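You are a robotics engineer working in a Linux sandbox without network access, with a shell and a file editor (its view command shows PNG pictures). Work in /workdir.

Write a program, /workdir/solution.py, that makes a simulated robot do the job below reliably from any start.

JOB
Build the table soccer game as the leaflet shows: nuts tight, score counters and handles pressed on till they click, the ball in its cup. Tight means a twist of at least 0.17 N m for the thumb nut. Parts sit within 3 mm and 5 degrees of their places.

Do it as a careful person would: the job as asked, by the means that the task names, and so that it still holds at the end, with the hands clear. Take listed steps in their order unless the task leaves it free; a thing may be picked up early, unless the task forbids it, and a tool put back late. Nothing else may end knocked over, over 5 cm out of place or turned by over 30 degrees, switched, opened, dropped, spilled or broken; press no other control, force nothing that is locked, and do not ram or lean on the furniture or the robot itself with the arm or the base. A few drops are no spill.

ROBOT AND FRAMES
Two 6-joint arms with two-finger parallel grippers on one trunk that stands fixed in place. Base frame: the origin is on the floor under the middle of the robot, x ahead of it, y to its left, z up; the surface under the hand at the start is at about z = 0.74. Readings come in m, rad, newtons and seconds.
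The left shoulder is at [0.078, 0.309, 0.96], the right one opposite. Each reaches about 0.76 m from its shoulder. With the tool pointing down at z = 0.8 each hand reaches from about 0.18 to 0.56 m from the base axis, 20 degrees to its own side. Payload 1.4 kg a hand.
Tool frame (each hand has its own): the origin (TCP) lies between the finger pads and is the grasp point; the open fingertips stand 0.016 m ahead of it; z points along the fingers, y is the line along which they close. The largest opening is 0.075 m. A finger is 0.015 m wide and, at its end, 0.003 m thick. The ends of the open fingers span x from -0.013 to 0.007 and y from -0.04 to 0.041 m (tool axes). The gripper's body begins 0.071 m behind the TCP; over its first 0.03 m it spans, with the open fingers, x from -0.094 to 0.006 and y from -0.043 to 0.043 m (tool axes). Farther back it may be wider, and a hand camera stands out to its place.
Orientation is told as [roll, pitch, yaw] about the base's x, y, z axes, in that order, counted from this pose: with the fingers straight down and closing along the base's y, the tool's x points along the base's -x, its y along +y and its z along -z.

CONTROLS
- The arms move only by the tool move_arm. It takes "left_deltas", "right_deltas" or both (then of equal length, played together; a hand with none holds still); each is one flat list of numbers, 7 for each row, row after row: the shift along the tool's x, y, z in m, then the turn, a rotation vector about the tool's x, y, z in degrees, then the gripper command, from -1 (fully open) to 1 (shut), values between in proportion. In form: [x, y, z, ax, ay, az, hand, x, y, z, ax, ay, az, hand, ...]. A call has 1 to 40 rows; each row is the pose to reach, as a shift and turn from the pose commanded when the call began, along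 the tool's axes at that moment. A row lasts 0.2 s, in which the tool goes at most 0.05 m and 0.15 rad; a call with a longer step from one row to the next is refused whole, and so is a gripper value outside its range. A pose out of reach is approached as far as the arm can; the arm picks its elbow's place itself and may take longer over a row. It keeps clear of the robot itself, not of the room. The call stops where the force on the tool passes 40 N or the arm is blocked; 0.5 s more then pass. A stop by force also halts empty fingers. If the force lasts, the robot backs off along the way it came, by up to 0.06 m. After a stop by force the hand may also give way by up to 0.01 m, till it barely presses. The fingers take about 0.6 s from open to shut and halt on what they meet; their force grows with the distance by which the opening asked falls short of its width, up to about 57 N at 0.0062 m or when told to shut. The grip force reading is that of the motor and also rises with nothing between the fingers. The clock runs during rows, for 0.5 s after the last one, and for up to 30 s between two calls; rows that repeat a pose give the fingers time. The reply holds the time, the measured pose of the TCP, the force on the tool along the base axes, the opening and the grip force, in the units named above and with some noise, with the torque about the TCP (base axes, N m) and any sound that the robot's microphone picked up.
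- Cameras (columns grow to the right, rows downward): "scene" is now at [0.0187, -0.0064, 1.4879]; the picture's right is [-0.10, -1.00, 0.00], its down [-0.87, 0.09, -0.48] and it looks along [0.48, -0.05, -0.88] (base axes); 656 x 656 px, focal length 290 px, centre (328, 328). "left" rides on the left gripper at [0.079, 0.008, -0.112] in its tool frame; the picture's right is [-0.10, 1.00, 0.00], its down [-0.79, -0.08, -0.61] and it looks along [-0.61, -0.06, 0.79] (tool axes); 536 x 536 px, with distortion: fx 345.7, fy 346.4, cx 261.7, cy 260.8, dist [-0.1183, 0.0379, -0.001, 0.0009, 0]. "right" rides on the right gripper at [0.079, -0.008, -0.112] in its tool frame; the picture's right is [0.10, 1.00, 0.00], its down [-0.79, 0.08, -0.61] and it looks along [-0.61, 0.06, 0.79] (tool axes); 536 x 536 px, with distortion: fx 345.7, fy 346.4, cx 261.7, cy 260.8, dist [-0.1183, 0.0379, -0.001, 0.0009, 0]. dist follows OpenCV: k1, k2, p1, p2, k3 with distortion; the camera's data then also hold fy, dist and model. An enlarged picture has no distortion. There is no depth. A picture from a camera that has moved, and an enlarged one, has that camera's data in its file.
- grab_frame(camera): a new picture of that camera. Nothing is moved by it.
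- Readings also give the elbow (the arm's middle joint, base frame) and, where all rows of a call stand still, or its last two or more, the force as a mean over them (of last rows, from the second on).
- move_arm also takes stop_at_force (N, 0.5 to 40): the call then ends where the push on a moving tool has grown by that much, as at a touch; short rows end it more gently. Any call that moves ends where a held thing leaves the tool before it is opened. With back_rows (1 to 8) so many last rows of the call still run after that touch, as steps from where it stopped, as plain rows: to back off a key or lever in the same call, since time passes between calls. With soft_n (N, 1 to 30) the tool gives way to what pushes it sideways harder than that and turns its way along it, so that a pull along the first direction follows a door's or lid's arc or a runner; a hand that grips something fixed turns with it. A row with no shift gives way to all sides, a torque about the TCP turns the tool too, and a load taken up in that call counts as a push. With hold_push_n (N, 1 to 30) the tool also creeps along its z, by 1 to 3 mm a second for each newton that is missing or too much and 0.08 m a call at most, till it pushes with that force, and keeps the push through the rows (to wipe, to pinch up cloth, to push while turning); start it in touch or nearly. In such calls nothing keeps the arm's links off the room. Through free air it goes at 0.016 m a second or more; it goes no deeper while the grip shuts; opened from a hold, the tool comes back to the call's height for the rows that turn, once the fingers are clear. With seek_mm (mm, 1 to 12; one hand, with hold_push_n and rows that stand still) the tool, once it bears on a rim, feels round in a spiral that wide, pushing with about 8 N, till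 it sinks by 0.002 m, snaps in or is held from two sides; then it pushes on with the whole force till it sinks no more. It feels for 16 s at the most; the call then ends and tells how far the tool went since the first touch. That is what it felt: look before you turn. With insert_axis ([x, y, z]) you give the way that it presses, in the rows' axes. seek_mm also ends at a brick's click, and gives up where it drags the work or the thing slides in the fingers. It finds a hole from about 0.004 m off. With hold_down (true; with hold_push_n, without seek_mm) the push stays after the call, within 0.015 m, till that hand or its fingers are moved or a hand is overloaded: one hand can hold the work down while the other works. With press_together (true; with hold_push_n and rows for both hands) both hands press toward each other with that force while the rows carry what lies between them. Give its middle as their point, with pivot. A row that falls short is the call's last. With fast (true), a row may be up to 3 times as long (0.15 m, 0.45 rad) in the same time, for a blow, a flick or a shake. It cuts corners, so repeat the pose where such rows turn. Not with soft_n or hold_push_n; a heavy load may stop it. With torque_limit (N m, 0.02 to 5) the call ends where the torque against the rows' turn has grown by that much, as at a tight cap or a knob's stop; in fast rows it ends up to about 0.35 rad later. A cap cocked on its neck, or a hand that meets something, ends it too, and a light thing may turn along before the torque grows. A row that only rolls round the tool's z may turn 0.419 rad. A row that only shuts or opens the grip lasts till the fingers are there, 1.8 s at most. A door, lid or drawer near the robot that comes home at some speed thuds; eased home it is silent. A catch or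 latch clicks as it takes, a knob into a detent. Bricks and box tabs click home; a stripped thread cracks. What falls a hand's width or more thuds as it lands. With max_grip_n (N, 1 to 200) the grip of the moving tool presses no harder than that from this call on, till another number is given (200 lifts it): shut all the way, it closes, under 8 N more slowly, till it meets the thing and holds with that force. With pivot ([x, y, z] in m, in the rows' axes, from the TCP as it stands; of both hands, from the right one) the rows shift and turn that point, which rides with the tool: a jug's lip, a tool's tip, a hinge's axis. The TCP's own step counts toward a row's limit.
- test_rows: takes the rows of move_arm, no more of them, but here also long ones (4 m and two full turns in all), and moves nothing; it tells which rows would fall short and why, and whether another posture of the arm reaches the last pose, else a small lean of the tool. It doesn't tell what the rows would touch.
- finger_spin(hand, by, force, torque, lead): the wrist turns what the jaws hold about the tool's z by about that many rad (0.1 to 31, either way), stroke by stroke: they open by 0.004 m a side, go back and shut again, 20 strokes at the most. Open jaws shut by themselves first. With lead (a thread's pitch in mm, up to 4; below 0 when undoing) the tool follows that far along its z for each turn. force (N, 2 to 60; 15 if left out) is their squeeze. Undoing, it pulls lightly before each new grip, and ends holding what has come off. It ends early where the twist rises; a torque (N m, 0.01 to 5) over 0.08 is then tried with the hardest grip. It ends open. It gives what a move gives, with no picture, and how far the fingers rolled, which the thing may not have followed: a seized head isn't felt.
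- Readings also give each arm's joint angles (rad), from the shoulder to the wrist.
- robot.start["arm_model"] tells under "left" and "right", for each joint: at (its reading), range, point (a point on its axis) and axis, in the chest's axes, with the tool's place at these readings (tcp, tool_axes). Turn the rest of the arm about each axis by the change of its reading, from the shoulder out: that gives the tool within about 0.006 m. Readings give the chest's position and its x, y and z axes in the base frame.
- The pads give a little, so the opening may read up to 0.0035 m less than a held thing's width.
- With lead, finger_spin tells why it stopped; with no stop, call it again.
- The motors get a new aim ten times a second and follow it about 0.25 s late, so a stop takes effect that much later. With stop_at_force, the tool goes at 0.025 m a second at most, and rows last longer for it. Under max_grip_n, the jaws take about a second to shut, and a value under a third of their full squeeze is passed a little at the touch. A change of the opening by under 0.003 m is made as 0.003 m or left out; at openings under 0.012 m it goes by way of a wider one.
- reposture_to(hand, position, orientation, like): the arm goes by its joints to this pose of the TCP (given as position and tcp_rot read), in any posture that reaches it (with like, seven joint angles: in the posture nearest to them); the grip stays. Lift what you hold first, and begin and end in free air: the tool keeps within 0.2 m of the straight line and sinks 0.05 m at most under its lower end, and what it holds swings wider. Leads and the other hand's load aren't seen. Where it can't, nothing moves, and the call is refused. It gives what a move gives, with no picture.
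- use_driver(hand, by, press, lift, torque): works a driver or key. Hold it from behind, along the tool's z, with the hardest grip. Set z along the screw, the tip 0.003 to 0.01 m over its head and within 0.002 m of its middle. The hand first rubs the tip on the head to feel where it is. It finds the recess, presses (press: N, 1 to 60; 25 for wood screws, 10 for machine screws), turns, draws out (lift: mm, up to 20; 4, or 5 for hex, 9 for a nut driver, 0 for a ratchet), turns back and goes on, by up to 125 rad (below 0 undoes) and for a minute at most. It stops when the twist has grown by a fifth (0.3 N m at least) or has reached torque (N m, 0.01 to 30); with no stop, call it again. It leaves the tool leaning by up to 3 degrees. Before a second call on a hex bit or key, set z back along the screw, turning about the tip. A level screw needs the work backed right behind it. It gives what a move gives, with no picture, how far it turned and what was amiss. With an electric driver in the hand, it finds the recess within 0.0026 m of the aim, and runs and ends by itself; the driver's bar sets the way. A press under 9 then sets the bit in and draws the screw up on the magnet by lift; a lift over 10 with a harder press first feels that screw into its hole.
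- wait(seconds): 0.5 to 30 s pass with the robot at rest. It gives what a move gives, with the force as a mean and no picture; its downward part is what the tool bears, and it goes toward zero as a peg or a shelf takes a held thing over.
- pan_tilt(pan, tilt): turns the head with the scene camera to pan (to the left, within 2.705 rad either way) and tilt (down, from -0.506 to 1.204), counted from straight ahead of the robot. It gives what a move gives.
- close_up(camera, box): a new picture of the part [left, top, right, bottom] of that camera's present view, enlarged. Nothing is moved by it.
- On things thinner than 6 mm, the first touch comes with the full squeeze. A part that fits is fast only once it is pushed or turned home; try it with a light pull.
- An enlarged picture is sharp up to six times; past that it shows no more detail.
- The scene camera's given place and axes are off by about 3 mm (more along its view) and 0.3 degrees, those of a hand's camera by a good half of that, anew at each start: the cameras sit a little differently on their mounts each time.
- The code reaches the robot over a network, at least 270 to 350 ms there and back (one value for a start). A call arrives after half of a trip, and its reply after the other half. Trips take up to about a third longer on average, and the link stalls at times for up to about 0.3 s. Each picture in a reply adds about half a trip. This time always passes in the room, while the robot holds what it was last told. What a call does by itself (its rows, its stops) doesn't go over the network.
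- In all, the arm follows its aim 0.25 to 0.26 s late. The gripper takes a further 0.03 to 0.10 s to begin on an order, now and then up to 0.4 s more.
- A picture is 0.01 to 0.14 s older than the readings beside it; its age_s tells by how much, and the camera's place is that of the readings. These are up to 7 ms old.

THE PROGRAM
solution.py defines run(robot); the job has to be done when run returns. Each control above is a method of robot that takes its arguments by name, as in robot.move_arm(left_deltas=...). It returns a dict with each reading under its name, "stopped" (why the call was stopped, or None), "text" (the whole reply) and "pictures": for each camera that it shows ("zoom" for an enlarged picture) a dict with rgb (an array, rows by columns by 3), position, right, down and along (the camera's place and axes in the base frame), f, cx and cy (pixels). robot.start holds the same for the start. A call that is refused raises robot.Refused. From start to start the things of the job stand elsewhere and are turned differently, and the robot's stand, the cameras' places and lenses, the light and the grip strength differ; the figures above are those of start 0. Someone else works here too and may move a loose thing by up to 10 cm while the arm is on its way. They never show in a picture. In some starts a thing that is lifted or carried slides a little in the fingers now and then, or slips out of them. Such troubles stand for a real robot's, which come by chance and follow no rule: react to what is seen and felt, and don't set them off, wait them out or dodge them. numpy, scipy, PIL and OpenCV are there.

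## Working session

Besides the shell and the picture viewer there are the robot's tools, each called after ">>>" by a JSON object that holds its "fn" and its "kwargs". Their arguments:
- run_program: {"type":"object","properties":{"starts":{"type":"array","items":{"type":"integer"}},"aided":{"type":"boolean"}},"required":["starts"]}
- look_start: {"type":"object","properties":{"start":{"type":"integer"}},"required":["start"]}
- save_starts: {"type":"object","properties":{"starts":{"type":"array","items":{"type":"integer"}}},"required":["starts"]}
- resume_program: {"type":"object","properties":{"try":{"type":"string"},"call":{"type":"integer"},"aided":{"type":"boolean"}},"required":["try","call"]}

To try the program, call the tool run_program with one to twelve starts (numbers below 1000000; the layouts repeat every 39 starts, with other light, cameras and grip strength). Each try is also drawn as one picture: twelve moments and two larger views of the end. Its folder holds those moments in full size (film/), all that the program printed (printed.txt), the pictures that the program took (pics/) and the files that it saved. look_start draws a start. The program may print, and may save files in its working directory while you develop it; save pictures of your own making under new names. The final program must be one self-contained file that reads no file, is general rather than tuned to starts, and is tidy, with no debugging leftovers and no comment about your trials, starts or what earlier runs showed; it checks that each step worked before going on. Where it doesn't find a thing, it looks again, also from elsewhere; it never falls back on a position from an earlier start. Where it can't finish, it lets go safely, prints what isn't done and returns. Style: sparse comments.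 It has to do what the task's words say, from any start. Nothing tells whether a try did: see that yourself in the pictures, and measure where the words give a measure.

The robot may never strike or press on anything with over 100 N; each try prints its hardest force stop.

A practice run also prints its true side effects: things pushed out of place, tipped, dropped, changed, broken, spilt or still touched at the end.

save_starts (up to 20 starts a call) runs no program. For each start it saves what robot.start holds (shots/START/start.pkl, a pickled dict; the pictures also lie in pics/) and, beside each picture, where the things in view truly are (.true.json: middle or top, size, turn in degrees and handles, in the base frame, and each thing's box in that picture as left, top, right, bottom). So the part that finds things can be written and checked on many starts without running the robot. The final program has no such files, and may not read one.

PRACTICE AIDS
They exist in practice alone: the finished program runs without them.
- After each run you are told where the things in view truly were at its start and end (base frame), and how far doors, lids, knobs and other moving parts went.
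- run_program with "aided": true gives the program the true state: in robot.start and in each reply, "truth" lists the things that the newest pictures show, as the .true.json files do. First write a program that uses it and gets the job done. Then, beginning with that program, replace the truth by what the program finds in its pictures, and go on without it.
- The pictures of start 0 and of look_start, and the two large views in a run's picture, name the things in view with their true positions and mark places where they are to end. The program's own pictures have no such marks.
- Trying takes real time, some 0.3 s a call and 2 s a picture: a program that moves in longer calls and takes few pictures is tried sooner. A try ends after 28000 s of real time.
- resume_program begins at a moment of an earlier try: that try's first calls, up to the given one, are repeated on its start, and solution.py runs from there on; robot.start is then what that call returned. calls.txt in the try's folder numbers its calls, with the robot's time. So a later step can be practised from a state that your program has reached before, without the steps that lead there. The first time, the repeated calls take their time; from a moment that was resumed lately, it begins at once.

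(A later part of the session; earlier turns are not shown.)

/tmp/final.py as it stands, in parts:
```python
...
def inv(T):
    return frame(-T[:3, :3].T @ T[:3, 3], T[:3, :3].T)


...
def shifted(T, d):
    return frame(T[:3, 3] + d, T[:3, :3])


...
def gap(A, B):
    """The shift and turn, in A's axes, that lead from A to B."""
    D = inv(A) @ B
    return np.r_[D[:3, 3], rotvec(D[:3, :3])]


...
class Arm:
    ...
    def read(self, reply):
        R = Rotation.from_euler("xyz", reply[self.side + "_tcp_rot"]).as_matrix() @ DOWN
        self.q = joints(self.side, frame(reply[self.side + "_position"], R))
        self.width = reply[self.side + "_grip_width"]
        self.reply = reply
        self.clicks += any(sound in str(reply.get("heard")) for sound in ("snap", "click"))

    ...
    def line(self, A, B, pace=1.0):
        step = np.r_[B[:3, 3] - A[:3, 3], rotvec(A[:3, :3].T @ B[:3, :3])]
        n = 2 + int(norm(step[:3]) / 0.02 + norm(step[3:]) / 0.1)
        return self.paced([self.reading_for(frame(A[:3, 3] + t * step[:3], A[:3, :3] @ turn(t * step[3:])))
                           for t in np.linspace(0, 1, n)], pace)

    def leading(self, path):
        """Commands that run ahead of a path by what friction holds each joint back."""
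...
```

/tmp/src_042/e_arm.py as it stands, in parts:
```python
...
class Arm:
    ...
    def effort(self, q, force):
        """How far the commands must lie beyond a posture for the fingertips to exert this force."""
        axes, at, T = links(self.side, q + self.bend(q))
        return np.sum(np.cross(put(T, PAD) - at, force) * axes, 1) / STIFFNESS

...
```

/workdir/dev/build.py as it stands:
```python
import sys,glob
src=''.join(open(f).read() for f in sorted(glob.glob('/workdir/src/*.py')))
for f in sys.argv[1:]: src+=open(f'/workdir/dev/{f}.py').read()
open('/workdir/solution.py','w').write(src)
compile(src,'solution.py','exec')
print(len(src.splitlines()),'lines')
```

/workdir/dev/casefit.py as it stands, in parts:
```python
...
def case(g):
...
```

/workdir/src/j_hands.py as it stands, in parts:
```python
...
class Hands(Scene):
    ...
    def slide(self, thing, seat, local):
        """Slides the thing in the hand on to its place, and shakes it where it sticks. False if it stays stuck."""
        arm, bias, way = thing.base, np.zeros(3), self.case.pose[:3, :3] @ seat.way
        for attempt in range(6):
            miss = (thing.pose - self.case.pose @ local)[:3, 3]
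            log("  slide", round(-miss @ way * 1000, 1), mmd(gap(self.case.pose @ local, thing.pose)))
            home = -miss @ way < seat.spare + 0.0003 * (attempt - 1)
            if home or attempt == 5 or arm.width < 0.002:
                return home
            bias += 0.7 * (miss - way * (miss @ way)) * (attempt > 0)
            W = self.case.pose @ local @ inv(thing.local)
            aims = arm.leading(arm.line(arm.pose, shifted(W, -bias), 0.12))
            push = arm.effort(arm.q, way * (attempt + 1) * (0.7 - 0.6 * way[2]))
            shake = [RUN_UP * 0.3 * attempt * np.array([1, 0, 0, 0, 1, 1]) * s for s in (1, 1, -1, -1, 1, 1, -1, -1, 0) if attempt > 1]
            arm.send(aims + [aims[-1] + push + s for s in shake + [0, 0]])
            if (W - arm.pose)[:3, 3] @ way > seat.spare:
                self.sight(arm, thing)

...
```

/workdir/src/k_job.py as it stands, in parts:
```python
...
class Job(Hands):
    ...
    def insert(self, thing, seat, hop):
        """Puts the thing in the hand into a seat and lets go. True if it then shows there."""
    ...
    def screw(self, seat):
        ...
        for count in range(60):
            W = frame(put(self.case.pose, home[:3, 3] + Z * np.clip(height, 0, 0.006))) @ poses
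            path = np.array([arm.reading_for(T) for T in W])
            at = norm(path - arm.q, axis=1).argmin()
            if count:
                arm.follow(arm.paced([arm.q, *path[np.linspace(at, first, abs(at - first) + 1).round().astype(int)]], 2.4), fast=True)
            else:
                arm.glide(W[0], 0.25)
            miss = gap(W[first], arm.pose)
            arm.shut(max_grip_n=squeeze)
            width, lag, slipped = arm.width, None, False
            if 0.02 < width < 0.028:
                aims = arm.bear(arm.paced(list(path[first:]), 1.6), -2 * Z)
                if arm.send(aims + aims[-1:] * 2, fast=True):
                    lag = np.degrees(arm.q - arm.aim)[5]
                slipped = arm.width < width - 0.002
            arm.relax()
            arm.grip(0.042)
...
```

```bash
cd /workdir; cat dev/dry.py dev/dr.sh; cat src/c_types.py
```

```text
# dry.py layouts... : the planner alone, on true layouts filled up at random
from env import *
import env, re
LAY=pickle.load(open('/workdir/dev/layouts.pkl','rb')); OUT=[]
def log(*a): OUT.append(' '.join(str(x) for x in a))
env.log=log
def layout(s,seed=0):
    rng=np.random.default_rng(s+100*seed); start=pickle.load(open(f'/workdir/shots/{s}/start.pkl','rb'))
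    S=Dry(Fake(start)); rods={}
    for arm in S.arms: arm.errors=USUAL+PRIOR*rng.normal(size=ERRORS)*.8
    for t in LAY[s]:
        n,(x,y,z),yaw=t['name'],t['centre'],rad(t['yaw']); long=yaw+np.pi/2*(t['size'][1]>t['size'][0])
        if 'case' in n: S.case=Thing(CASE,flat(x,y,wrap(2*long)/2+np.pi*(s in (15,26) or seed%2)))
        elif n.endswith(' rod'): rods[n]=np.array([x,y])
        else:
            k={'goal':GOAL,'side rail':RAIL,'small ball':BALL,'rod handle':HANDLE,'thumb nut':NUT}[n]
            S.things.append(Thing(k,flat(x,y,(long+np.pi/2*(k is GOAL) if k is not HANDLE else yaw)+np.pi*rng.integers(2))@k.rests[0]))
    P=np.array([rods[k.name] for k in RODS]); d=P[3]-P[0]; R=flat(*P.mean(0),np.arctan2(d[1],d[0])); R=R@frame(-Y*.014)
    S.rack=Thing(RACK,R); S.things+=[S.case,S.rack]+[Thing(k,R@frame(np.array([x,0,45])*MM),S.rack) for k,x in zip(RODS,RACKED)]
    edge=min(S.case.pose[0,3]-rng.uniform(.205,.25),min(put(t.pose,t.body.corners)[:,0].min() for t in S.things)+.01); S.edge=edge
    S.table=(CELLS[...,0]>edge)&(CELLS[...,1]>-.6); S.heights=np.float32((CELLS[...,0]>.74)|((CELLS[...,1]>R[1,3]+.16)&(CELLS[...,0]>.28)))*.15
    for k,n in sorted(LOOSE.items(),key=lambda i:i[0] is not RING):
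        tries=0
        while sum(t.kind is k for t in S.things)<n:
            tries+=1; T=flat(*(S.case.pose[:2,3]+rng.uniform([-.03,-.19-tries/3000],[.045+tries/3000,-.135]) if k is RING else rng.uniform([.26,-.45],[.68,.33])),rng.uniform(0,6.3))@k.rests[0]
            if distance_from(S.taken())[cells(put(T,k.body.p))].min()>.022 and REACH[cells(T[:3,3])]<.66: S.things.append(Thing(k,T))
    S.count=dict(carry=0,haul=0,tow=0); S.notes=[]
    return S
class Dry(Job):
    def survey(s): pass
    def face(s,t): t.faced=True
    def take(s,t,hop):
        hop.arm.q=hop.arm.reading_for(t.pose@hop.grasp); t.move(t.pose,hop.arm); t.doubts=0; s.count['carry']+=t is not s.case; return True
    def lay(s,t,pose,o): t.move(t.kind.settled(pose))
    def let_go(s,arm,o): pass
    def find_case(s): pass
    def regroup(s): pass
    def haul(s,arm,poses,f):
        ring=[t for t in s.things if t.kind is RING][0]; d=1
        for T in poses: arm.q=arm.reading_for(T); d=min(d,CASE.body.distance(put(inv(s.case.pose),[ring.pose[:3,3]+Z*.003]))[0]-.0165)
        s.count['haul']+=1; s.notes.append('HAUL(%d,%d,%d)'%(*s.case.pose[:2,3]*1000,np.degrees(yaw_of(s.case.pose)))+' RING%d'%(d*1000)*int(d<.008)); return True
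    def fetch(s,t):
        fixed = footprint([(u.body, u.pose) for u in s.things if u.kind in (CASE, RACK, RING)]) | (distance_from(s.table) > 0.02)
        plan=tow(s.arms,s.room(t),t,fixed,s.taken(t))
        if plan: t.move(shifted(t.pose,plan[2])); t.doubts+=1; s.count['tow']+=1; s.notes.append('tow:'+t.kind.name[:9])
        return plan is not None
    def insert(s,t,seat,hop):
        W=hop.pose@hop.grasp; B=shifted(W,-s.case.pose[:3,:3]@seat.way*(seat.standoff+.002))
        if hop.arm.slack(B)<0 or not roomy(hop.arm.side,B): s.notes.append('HIGH!%s%.2f'%(seat.name[:4],hop.arm.slack(B)))
        if seat.kind is BALL: s.notes.append('ball rise %d tilt %d open %d'%((hop.pose-s.case.pose@seat.local)[2,3]*1000+.5,tilt_of(W),hop.openings[1]*1000))
        if seat.kind in COUNTERS: s.notes.append('C%d/%d'%(hop.arm.strength(W,-Z),tilt_of(W)))
        t.move(s.case.pose@seat.local,s.case); return True
    def screw(s,seat):
        home=shifted(seat.local,-Z*.006); arm,p=stroke(s.arms,s.room(seat.thing),put(s.case.pose,home[:3,3]))
        if arm is None: raise Trouble('no stroke')
        s.notes.append('N%d'%(len(p)*6)); seat.thing.move(s.case.pose@home,s.case)
    def clamp(s,seat):
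        rod,x,outward=seat.rod.thing,seat.local[0,3],-seat.way[1]; rod.move(s.case.pose@shifted(seat.rod.local,seat.way*.012),s.case); f=[]
        for point,way in [((x,-0.098*outward,0.0645),-seat.way),(put(seat.thing.local,Y*0.031),seat.way)]:
            way=s.case.pose[:3,:3]@way; T,force=poke(s.left if way[1]<0 else s.right,s.room(),put(s.case.pose,point),way)
            if T is None: raise Trouble('no poke %s'%way.round())
            f.append(force)
        s.notes.append('H%d/%d'%tuple(f))
    def centre(s,seat):
        h,rod=seat.thing,seat.rod.thing; h.move(rod.pose@frame(Y*.1575),rod)
        if not route(s.arms,s.room(h),h,(shifted(h.pose,-rod.local[1,3]*s.case.pose[:3,1])[None],[0])): s.notes.append('NOCENTRE')
        rod.move(s.case.pose@seat.rod.local,s.case)
env.checkpoint=lambda *a: None
if __name__=='__main__':
    for a in sys.argv[1:]:
        s,seed=(list(map(int,a.split(':')))+[0])[:2]; S=layout(s,seed); t0=time.time(); OUT.clear(); im=topview(S); said=[]
        env.print=lambda *a: said.append(a[0])
        try: S.build(); r='ok'
        except Trouble as e: r='FAILED '+str(e)
        print(a,r,'e%d %.0fs'%(S.edge*1000,time.time()-t0),S.count,*S.notes,*sorted(set(said)),flush=True)
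        open(f'/tmp/dry{s}_{seed}.txt','w').write('\n'.join(OUT)); cv2.imwrite(f'/tmp/dry{s}_{seed}.png',np.vstack([im,topview(S)])[...,::-1])
#!/bin/bash
cat /tmp/d0.txt /tmp/d1.txt | sed "s/'carry': /c/; s/'haul': /h/; s/'tow': /t/; s/HAUL//g; s/H40.40/H/g; s/ball rise/br/; s/ N2[0-9][0-9]/ N/g" | cut -c1-${1:-330}


# ---------------------------------------------------------------- kinds of things

CELL, CORNER, GRID = 0.0025, np.array([0.1, -0.7]), (300, 570)
CELLS = np.stack(np.meshgrid(*map(np.arange, GRID), indexing="ij"), -1) * CELL + CORNER
GROUND = np.dstack([CELLS, np.full(GRID, TABLE)])
HALF = {axis: turn(np.pi * v) for axis, v in zip("xyz", (X, Y, Z))}


TILTS = (-45, -35, -25, -15, -7, 0, 7, 15, 22, 28, 33)


def grasps(point, across, width, bite=4.0, cost=0.0, down=-Z, tilts=TILTS):
    """Tool poses in a body's frame that pinch it at a point, leaning away from the camera by each tilt."""
    found = []
    for y, tilt in itertools.product((across, -across), rad(tilts)):
        R = np.transpose([np.cross(y, down), y, down]) @ turn(Y * tilt)
        tip = np.array([-5 - 7 * np.clip(tilt / 0.5, -1, 1), 0, 16])
        sink = bite - (7 - abs(tip[0] + 5)) * abs(np.sin(tilt))
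        found.append((frame((np.array(point) + down * sink - R @ tip) * MM, R), width * MM, cost))
    return found


def all_round(width, bite):
    return [g for a in range(0, 180, 15) for g in grasps((0, 0, 0), turn(Z * rad(a))[:, 0], width, bite)]


class Kind:
    """A body, its coloured patches, the ways it can lie and be gripped, and the turns that leave it the same."""

    def __init__(self, name, body, patches, rests=((0, 0, 0),), twins=(), yaws=24, grips=(), squeeze=30, poises=((0, 0, 0),)):
        self.name, self.body, self.yaws, self.squeeze = name, body, yaws, squeeze
        self.patches = [(tint, body.solids if solids is None else [s * MM for s in solids]) for tint, solids in patches]
        self.tint = self.patches[0][0] if patches[0][1] is None else None
        self.paint = body if self.tint else Body(patches[0][1], step=100)
        mixes = [np.random.default_rng(0).dirichlet(np.full(s.size // 3, 6 / s.size), 200 // len(self.patches[0][1]))
                 @ s.reshape(-1, 3) for s in self.patches[0][1]]
        self.dots = np.concatenate(mixes)
        self.twins = [np.eye(4)] + [frame(R=R) for R in twins]
        self.rests, self.poises = ([frame(Z * -(body.corners @ turn(rad(w))[2]).min(), turn(rad(w))) for w in turns]
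                                   for turns in (rests, poises))
        self.radius = norm(body.corners, axis=1).max()
        grips = [g for g in grips if hand_at(round(g[1] / MM) + 1).distance(put(inv(g[0]), body.p)).min() > 0]
        self.grasps, self.widths, self.costs = (np.array([g[i] for g in grips]) for i in range(3))

    def settled(self, T):
        """The nearest pose in which it lies on the table."""
        rest = max((rest @ S for rest in self.rests for S in self.twins), key=lambda rest: rest[2, :3] @ T[2, :3])
        R = T[:3, :3] @ rest[:3, :3].T
        return flat(*T[:2, 3], np.arctan2(R[1, 0] - R[0, 1], R[0, 0] + R[1, 1])) @ rest

    def headings(self, rest):
        up = self.rests[rest][2, :3]
        repeats = sum(np.allclose(S[:3, :3] @ up, up) for S in self.twins)
        return np.arange(max(self.yaws // repeats, 1)) * 2 * np.pi / self.yaws

    @functools.lru_cache(600)
    def stencils(self, rest, yaw):
        """For each colour: its height, and weights that favour it on the body and not beside it."""
        T, half, result = flat(0, 0, yaw, 0) @ self.rests[rest], int(self.radius / CELL) + 5, []
        for tint, solids in self.patches:
            mask, solids = np.zeros((2 * half + 1,) * 2, np.uint8), [put(T, s.reshape(-1, 3)) for s in solids]
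            for s in solids:
                cv2.fillConvexPoly(mask, cv2.convexHull(np.int32((s[:, 1::-1] / CELL + half) * 8)), 1, shift=3)
            band = cv2.dilate(mask, np.ones((7, 7))) - cv2.dilate(mask, np.ones((3, 3)))
            level = 0.75 * np.median([s[:, 2].max() for s in solids]) + 0.25 * min(s[:, 2].min() for s in solids)
            result.append((tint, round(level / 0.005) * 0.005, np.float32(mask / mask.sum() - 0.8 * band / band.sum()) / len(self.patches)))
        return result


def rod_kind(team, men):
    painted, plain = rod_solids(men)
    grips = [g for y in MEN[men] for g in grasps((0, y, 0), X, 10, 4, abs(y - 10) / 100)]
    grips += [g for y in np.convolve(MEN[men], [0.5, 0.5], "valid") for down in (X, -X) for g in grasps((0, y, 0), Z, 6, 3.5, 0.5, down)]
    return Kind(f"{team.__name__} {'attack' if men == 3 else 'defense'} rod", Body(painted + plain),
                [(team, painted)], [(0, 86, 0), (0, -86, 0), (0, 0, 0)], yaws=120, grips=grips)


def counter_kind(team):
    painted, plain = counter_solids()
    grips = grasps((0, 0, 6), X, 13.8, 3.5)
    grips += [g for y in (-33, 0, 33) for g in grasps((0, y, 11.8), Z, 23.7, 4, abs(y) / 100, X)]
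    for T, width, cost in grasps((0, 0, 0), Y, 70.8, 0, 1.5, X, (-45, -38, -30, 30, 38, 45)):
        tips = put(T, np.array([(-12, 0, 16), (2, 0, 16)]) * MM)
        if T[2, 2] < 0:
            grips.append((shifted(T, [5.3 * MM - tips[:, 0].max(), 0, 11.8 * MM - tips[:, 2].min()]), width, cost))
    body = Body(painted + plain, [e for y in (42, -42) for z in (-0.1, 9.9) for e in circle(3.1, (0, y, z))], step=3)
    return Kind(f"{team.__name__} score counter", body, [(team, painted)], [(0, 90, 0), (0, 0, 0)], [HALF["z"]], 48, grips, 50,
                [(0, lean, 0) for lean in (0, 90, 12, 20, 27)])


def goal_kind():
    """Besides the grip that sets it in, it has some on its side walls, clear of the flanges, that can right it."""
    grips = grasps((0, 0, 12), X, 30, 6)
    for side, lean in itertools.product((1, -1), rad(range(0, 181, 15))):
        for T, width, cost in grasps((0, 0, 0), Y, 60, 0, 1.5, -turn(Y * lean * side)[:, 2], [0]):
            tips = put(T, np.array([(-12, 0, 16), (2, 0, 16)]) * MM)
            grips.append((shifted(T, [side * (3.5 * MM - (side * tips[:, 0]).min()), 0, 0.003 * np.cos(lean) - tips[:, 2].mean()]), width, cost))
    rests = [(0, 0, 0), (0, 90, 0), (0, -90, 0), (180, 0, 0)]
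    return Kind("goal", goal_body(), [(white, None)], rests, grips=grips, squeeze=20, poises=rests[:1] + rests[:3])


def rack_kinds():
    walls = mirrored(slotted_wall(90, RACKED, 42, 49), 1) + mirrored([box(31, 40, -83, 83, 0, 7)], 0)
    rods = [[[s + [x, 0, 45] for s in group] for group in rod_solids(men)] for x, men in zip(RACKED, (3, 2, 2, 3))]
    full = Body(walls + [s for rod in rods for group in rod for s in group], step=5)
    patches = [(blue, rods[0][0] + rods[1][0]), (red, rods[2][0] + rods[3][0])]
    return Kind("rack", Body(walls), patches), Kind("rack", full, patches, yaws=60)


RACKED = (-67.5, -22.5, 22.5, 67.5)
SPUN = [turn(Z * rad(a)) for a in range(15, 360, 15)]
RACK, FULL_RACK = rack_kinds()
PITCH = [box(-98, 98, -42, 42, 14.1, 14.4)] + mirrored([box(-138, 138, 42, 83, 14.1, 14.4)], 1)
CASE = Kind("case", case_body(), [(green, PITCH), (red, [box(-132, -100, -39, 39, 13, 14)]),
                                  (blue, [box(100, 132, -39, 39, 13, 14)])], yaws=60, squeeze=57,
            grips=[g for x, y, z in itertools.product((-67, 0, 67), (-89, 89), (34, 52))
                   for g in grasps((x, y, z), Y, 15, 8, abs(x) / 200 + (z - 34) / 30, tilts=TILTS[2:-2])])
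GOAL = goal_kind()
RODS = [rod_kind(blue, 3), rod_kind(blue, 2), rod_kind(red, 2), rod_kind(red, 3)]
RAIL = Kind("side rail", Body([box(-150, 150, -9, 9, -6, 6)],
                              [e for x in (132, -132) for z in (6.05, -6.05) for e in circle(3.7, (x, 0, z))]),
            [(brown, None)], twins=HALF.values(), yaws=90, squeeze=57,
            grips=[(G, width, (x / 130) ** 2 + 1.5 * (x * G[0, 0] < 40))
                   for x in (-100, -68, -34, 0, 34, 68, 100) for G, width, _ in grasps((x, 0, 0), Y, 18, 4)])
NUT = Kind("thumb nut", Body([lathe([(-6, 11.6), (-5, 12.3), (4.5, 12.3), (6, 11)], sides=24)],
                             circle(3.35, (0, 0, 6.05)) + circle(3.35, (0, 0, -6.05)), step=2),
           [(dark, None)], twins=SPUN, yaws=1, grips=all_round(24.6, 3.5))
RING = Kind("ring", Body([lathe([(-5, 16.5), (5, 16.5)], sides=24)], circle(8, (0, 0, 5.05)), step=2), [(dark, None)], yaws=1)
HANDLE = Kind("handle", Body([lathe([(-31, 8.6), (-27.7, 10.84), (27.7, 10.84), (31, 8.6)], axis=1, sides=8)],
                             circle(3.1, (0, -31.05, 0), 1), step=2),
              [(dark, None)], squeeze=57, grips=grasps((0, 0, 0), X, 20, 7) + grasps((0, 0, 0), Y, 62, 7, 0.6))
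COUNTERS = [counter_kind(red), counter_kind(blue)]
BALL = Kind("ball", Body([sphere(11.1, (0, 0, 0), 24)], step=2), [(orange, None)], twins=SPUN, yaws=1,
            grips=all_round(22, 5), squeeze=15)
LOOSE = {GOAL: 2, RAIL: 2, HANDLE: 4, NUT: 4, RING: 1, BALL: 1, COUNTERS[0]: 1, COUNTERS[1]: 1}
```

```bash
cd /workdir/dev; grep -n "slide\|peck\|TROUBLE\|DONE\|route\|stand" ../runs/043_start11/log.txt | sed 's/  */ /g' | cut -c1-170 | head -50
```

```text
18:[59 135s] route goal 1 hops 2.0 right 4 checks [ 307.85 -140.94] tilts 0.0 0.0
19:[59 135s] route goal 1 hops 3.5 right 12 checks [ 307.85 -140.94] tilts 0.0 0.0
22:[62 147s] route goal 1 hops 2.4 right 4 checks [ 307.85 -140.94] tilts 7.0 7.0
23:[62 147s] route goal 1 hops 3.5 right 12 checks [ 307.85 -140.94] tilts 0.0 0.0
36:[77 180s] peck 0 sunk -1.0 track [-1.82 -0.77 -1.76] off [ 1.92 1.45 45.01 0.63 -0.36 -0.13]
40:[80 185s] peck 0 sunk -2.1 track [-0.66 -0.05 -0.55] off [ 0.81 -0.04 46.13 0.25 0.08 0.09]
44:[83 191s] peck 8 sunk 7.8 track [-0.66 -0.14 -8.07] off [ 0.42 0.15 36.2 0.04 -0.16 0.03]
45:[83 191s] slide 36.2 [ 0.42 0.15 36.2 0.04 -0.16 0.03]
49:[86 195s] slide 6.8 [ 3.36 -0.73 6.84 0.09 -0.6 -0.23]
53:[89 198s] slide 6.6 [ 2.89 -0.72 6.58 0.05 -1.44 0. ]
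57:[92 204s] slide 6.3 [ 2.15 -0.7 6.33 0.05 -2.24 -0.02]
61:[95 209s] slide 7.2 [ 0.31 -1.86 7.21 -2.01 -1.72 -0.56]
65:[98 214s] slide 6.3 [-0. -0.61 6.29 1.53 -1.3 -0.53]
66:[101 220s] TROUBLE it did not go in
71:[111 237s] route goal 1 hops 2.0 right 4 checks [ 307.49 -139.39] tilts 0.0 0.0
72:[111 237s] route goal 2 hops 4.1 right 24 checks [ 280. -450.] tilts 7.0 7.0
75:[113 242s] route goal 1 hops 2.0 right 4 checks [ 307.49 -139.39] tilts 0.0 0.0
76:[113 242s] route goal 2 hops 4.1 right 24 checks [ 340. -465.] tilts 7.0 7.0
86:[127 274s] peck 0 sunk -2.4 track [-0.76 -0.14 -0.29] off [ 0.95 0.42 46.37 0.13 -0.25 -0.27]
89:[130 280s] peck 8 sunk 8.0 track [-1.32 0.07 -7.54] off [ 1.85 -0.21 35.99 0.02 -0.54 0.37]
90:[130 280s] slide 36.0 [ 1.85 -0.21 35.99 0.02 -0.54 0.37]
94:[133 284s] slide 7.1 [ 2.33 0.1 7.05 -0.28 -1.06 -0.04]
98:[136 288s] slide -0.4 [ 0.13 -0.25 -0.42 -0.14 -0.56 0.05]
103:[141 293s] DONE goal
105:[141 293s] stand goal 0.6 [ 465. -140.] -27 [2528.32 0.28]
106:[141 293s] route case 1 hops 2.0 right 4 checks [ 465. -140.] tilts 0.0 0.0
114:[168 349s] route goal 1 hops 6.2 right 4 checks [ 596.2 -210.77] tilts 35.0 35.0
117:[170 353s] route goal 2 hops 8.2 right 16 checks [ 325. -465.] tilts 0.0 0.0
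125:[185 392s] route goal 1 hops 6.2 right 8 checks [ 596.2 -210.77] tilts 35.0 35.0
137:[199 427s] peck 0 sunk -1.5 track [-1.45 -1.19 -1.07] off [-0.93 -1.5 45.53 -0.26 0.25 -0.08]
141:[202 432s] peck 8 sunk 5.3 track [-0.44 0.3 -5.2 ] off [-0.84 0.49 38.74 -0.35 0.12 0.58]
142:[202 432s] slide 38.7 [-0.84 0.49 38.74 -0.35 0.12 0.58]
143:[203 437s] slide -0.0 [ 0.4 -1.11 -0.05 -0.13 0.01 -0.17]
148:[208 441s] DONE goal
```

```bash
cd /workdir; python3 - <<'E'
import sys; sys.path.insert(0,'dev')
p='src/j_hands.py'; s=open(p).read()
old='''            W = self.case.pose @ local @ inv(thing.local)
            aims = arm.leading(arm.line(arm.pose, shifted(W, -bias), 0.12))
'''
new='''            W = self.case.pose @ local @ inv(thing.local)
            back = np.clip(seat.depth + miss @ way - seat.catch, 0, 0.005) * (attempt > 1)
            eased = shifted(W, way * (miss @ way - back) - bias) if back else arm.pose
            aims = arm.leading(arm.line(arm.pose, eased, 0.12) * bool(back) + arm.line(eased, shifted(W, -bias), 0.12))
'''
assert old in s; s=s.replace(old,new); open(p,'w').write(s)
p='src/k_job.py'; s=open(p).read()
old="            miss = gap(W[first], arm.pose)\n"
assert old in s; s=s.replace(old,"            miss = gap(W[first], arm.pose)  # dev\n"); open(p,'w').write(s)
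E
cat > dev/_cfg.py <<'E'
CAP, GO_ON = 5000, True
PLANS = {}
E
python3 dev/final.py /tmp/final_try.py; python3 dev/build.py rec ck _cfg x8; cp -r src /tmp/src_044
```

```text
never used _
2411 lines, longest 151
2588 lines
```

```bash
cd /workdir; python3 - <<'E'
p='src/j_hands.py'; s=open(p).read()
old=s[s.index("            W = self.case.pose @ local @ inv(thing.local)\n            back ="):s.index("            push = arm.effort(arm.q, way * (attempt + 1)")]
new='''            W = self.case.pose @ local @ inv(thing.local)
            back = np.clip(seat.depth + miss @ way - seat.catch, 0, 0.005)
            eased = [shifted(W, way * (miss @ way - back) - bias)] * (attempt > 1)
            poses = [arm.pose, *eased, shifted(W, -bias)]
            aims = arm.leading([q for A, B in zip(poses, poses[1:]) for q in arm.line(A, B, 0.12)])
'''
s=s.replace(old,new); open(p,'w').write(s)
E
sed -n '/def slide/,/def press/p' src/j_hands.py; python3 dev/build.py rec ck _cfg x8; rm -rf /tmp/src_044; cp -r src /tmp/src_044
```

```text
    def slide(self, thing, seat, local):
        """Slides the thing in the hand on to its place, and shakes it where it sticks. False if it stays stuck."""
        arm, bias, way = thing.base, np.zeros(3), self.case.pose[:3, :3] @ seat.way
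        for attempt in range(6):
            miss = (thing.pose - self.case.pose @ local)[:3, 3]
            log("  slide", round(-miss @ way * 1000, 1), mmd(gap(self.case.pose @ local, thing.pose)))
            home = -miss @ way < seat.spare + 0.0003 * (attempt - 1)
            if home or attempt == 5 or arm.width < 0.002:
                return home
            bias += 0.7 * (miss - way * (miss @ way)) * (attempt > 0)
            W = self.case.pose @ local @ inv(thing.local)
            back = np.clip(seat.depth + miss @ way - seat.catch, 0, 0.005)
            eased = [shifted(W, way * (miss @ way - back) - bias)] * (attempt > 1)
            poses = [arm.pose, *eased, shifted(W, -bias)]
            aims = arm.leading([q for A, B in zip(poses, poses[1:]) for q in arm.line(A, B, 0.12)])
            push = arm.effort(arm.q, way * (attempt + 1) * (0.7 - 0.6 * way[2]))
            shake = [RUN_UP * 0.3 * attempt * np.array([1, 0, 0, 0, 1, 1]) * s for s in (1, 1, -1, -1, 1, 1, -1, -1, 0) if attempt > 1]
            arm.send(aims + [aims[-1] + push + s for s in shake + [0, 0]])
            if (W - arm.pose)[:3, 3] @ way > seat.spare:
                self.sight(arm, thing)

    def press(self, loads, limit):
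2589 lines
```

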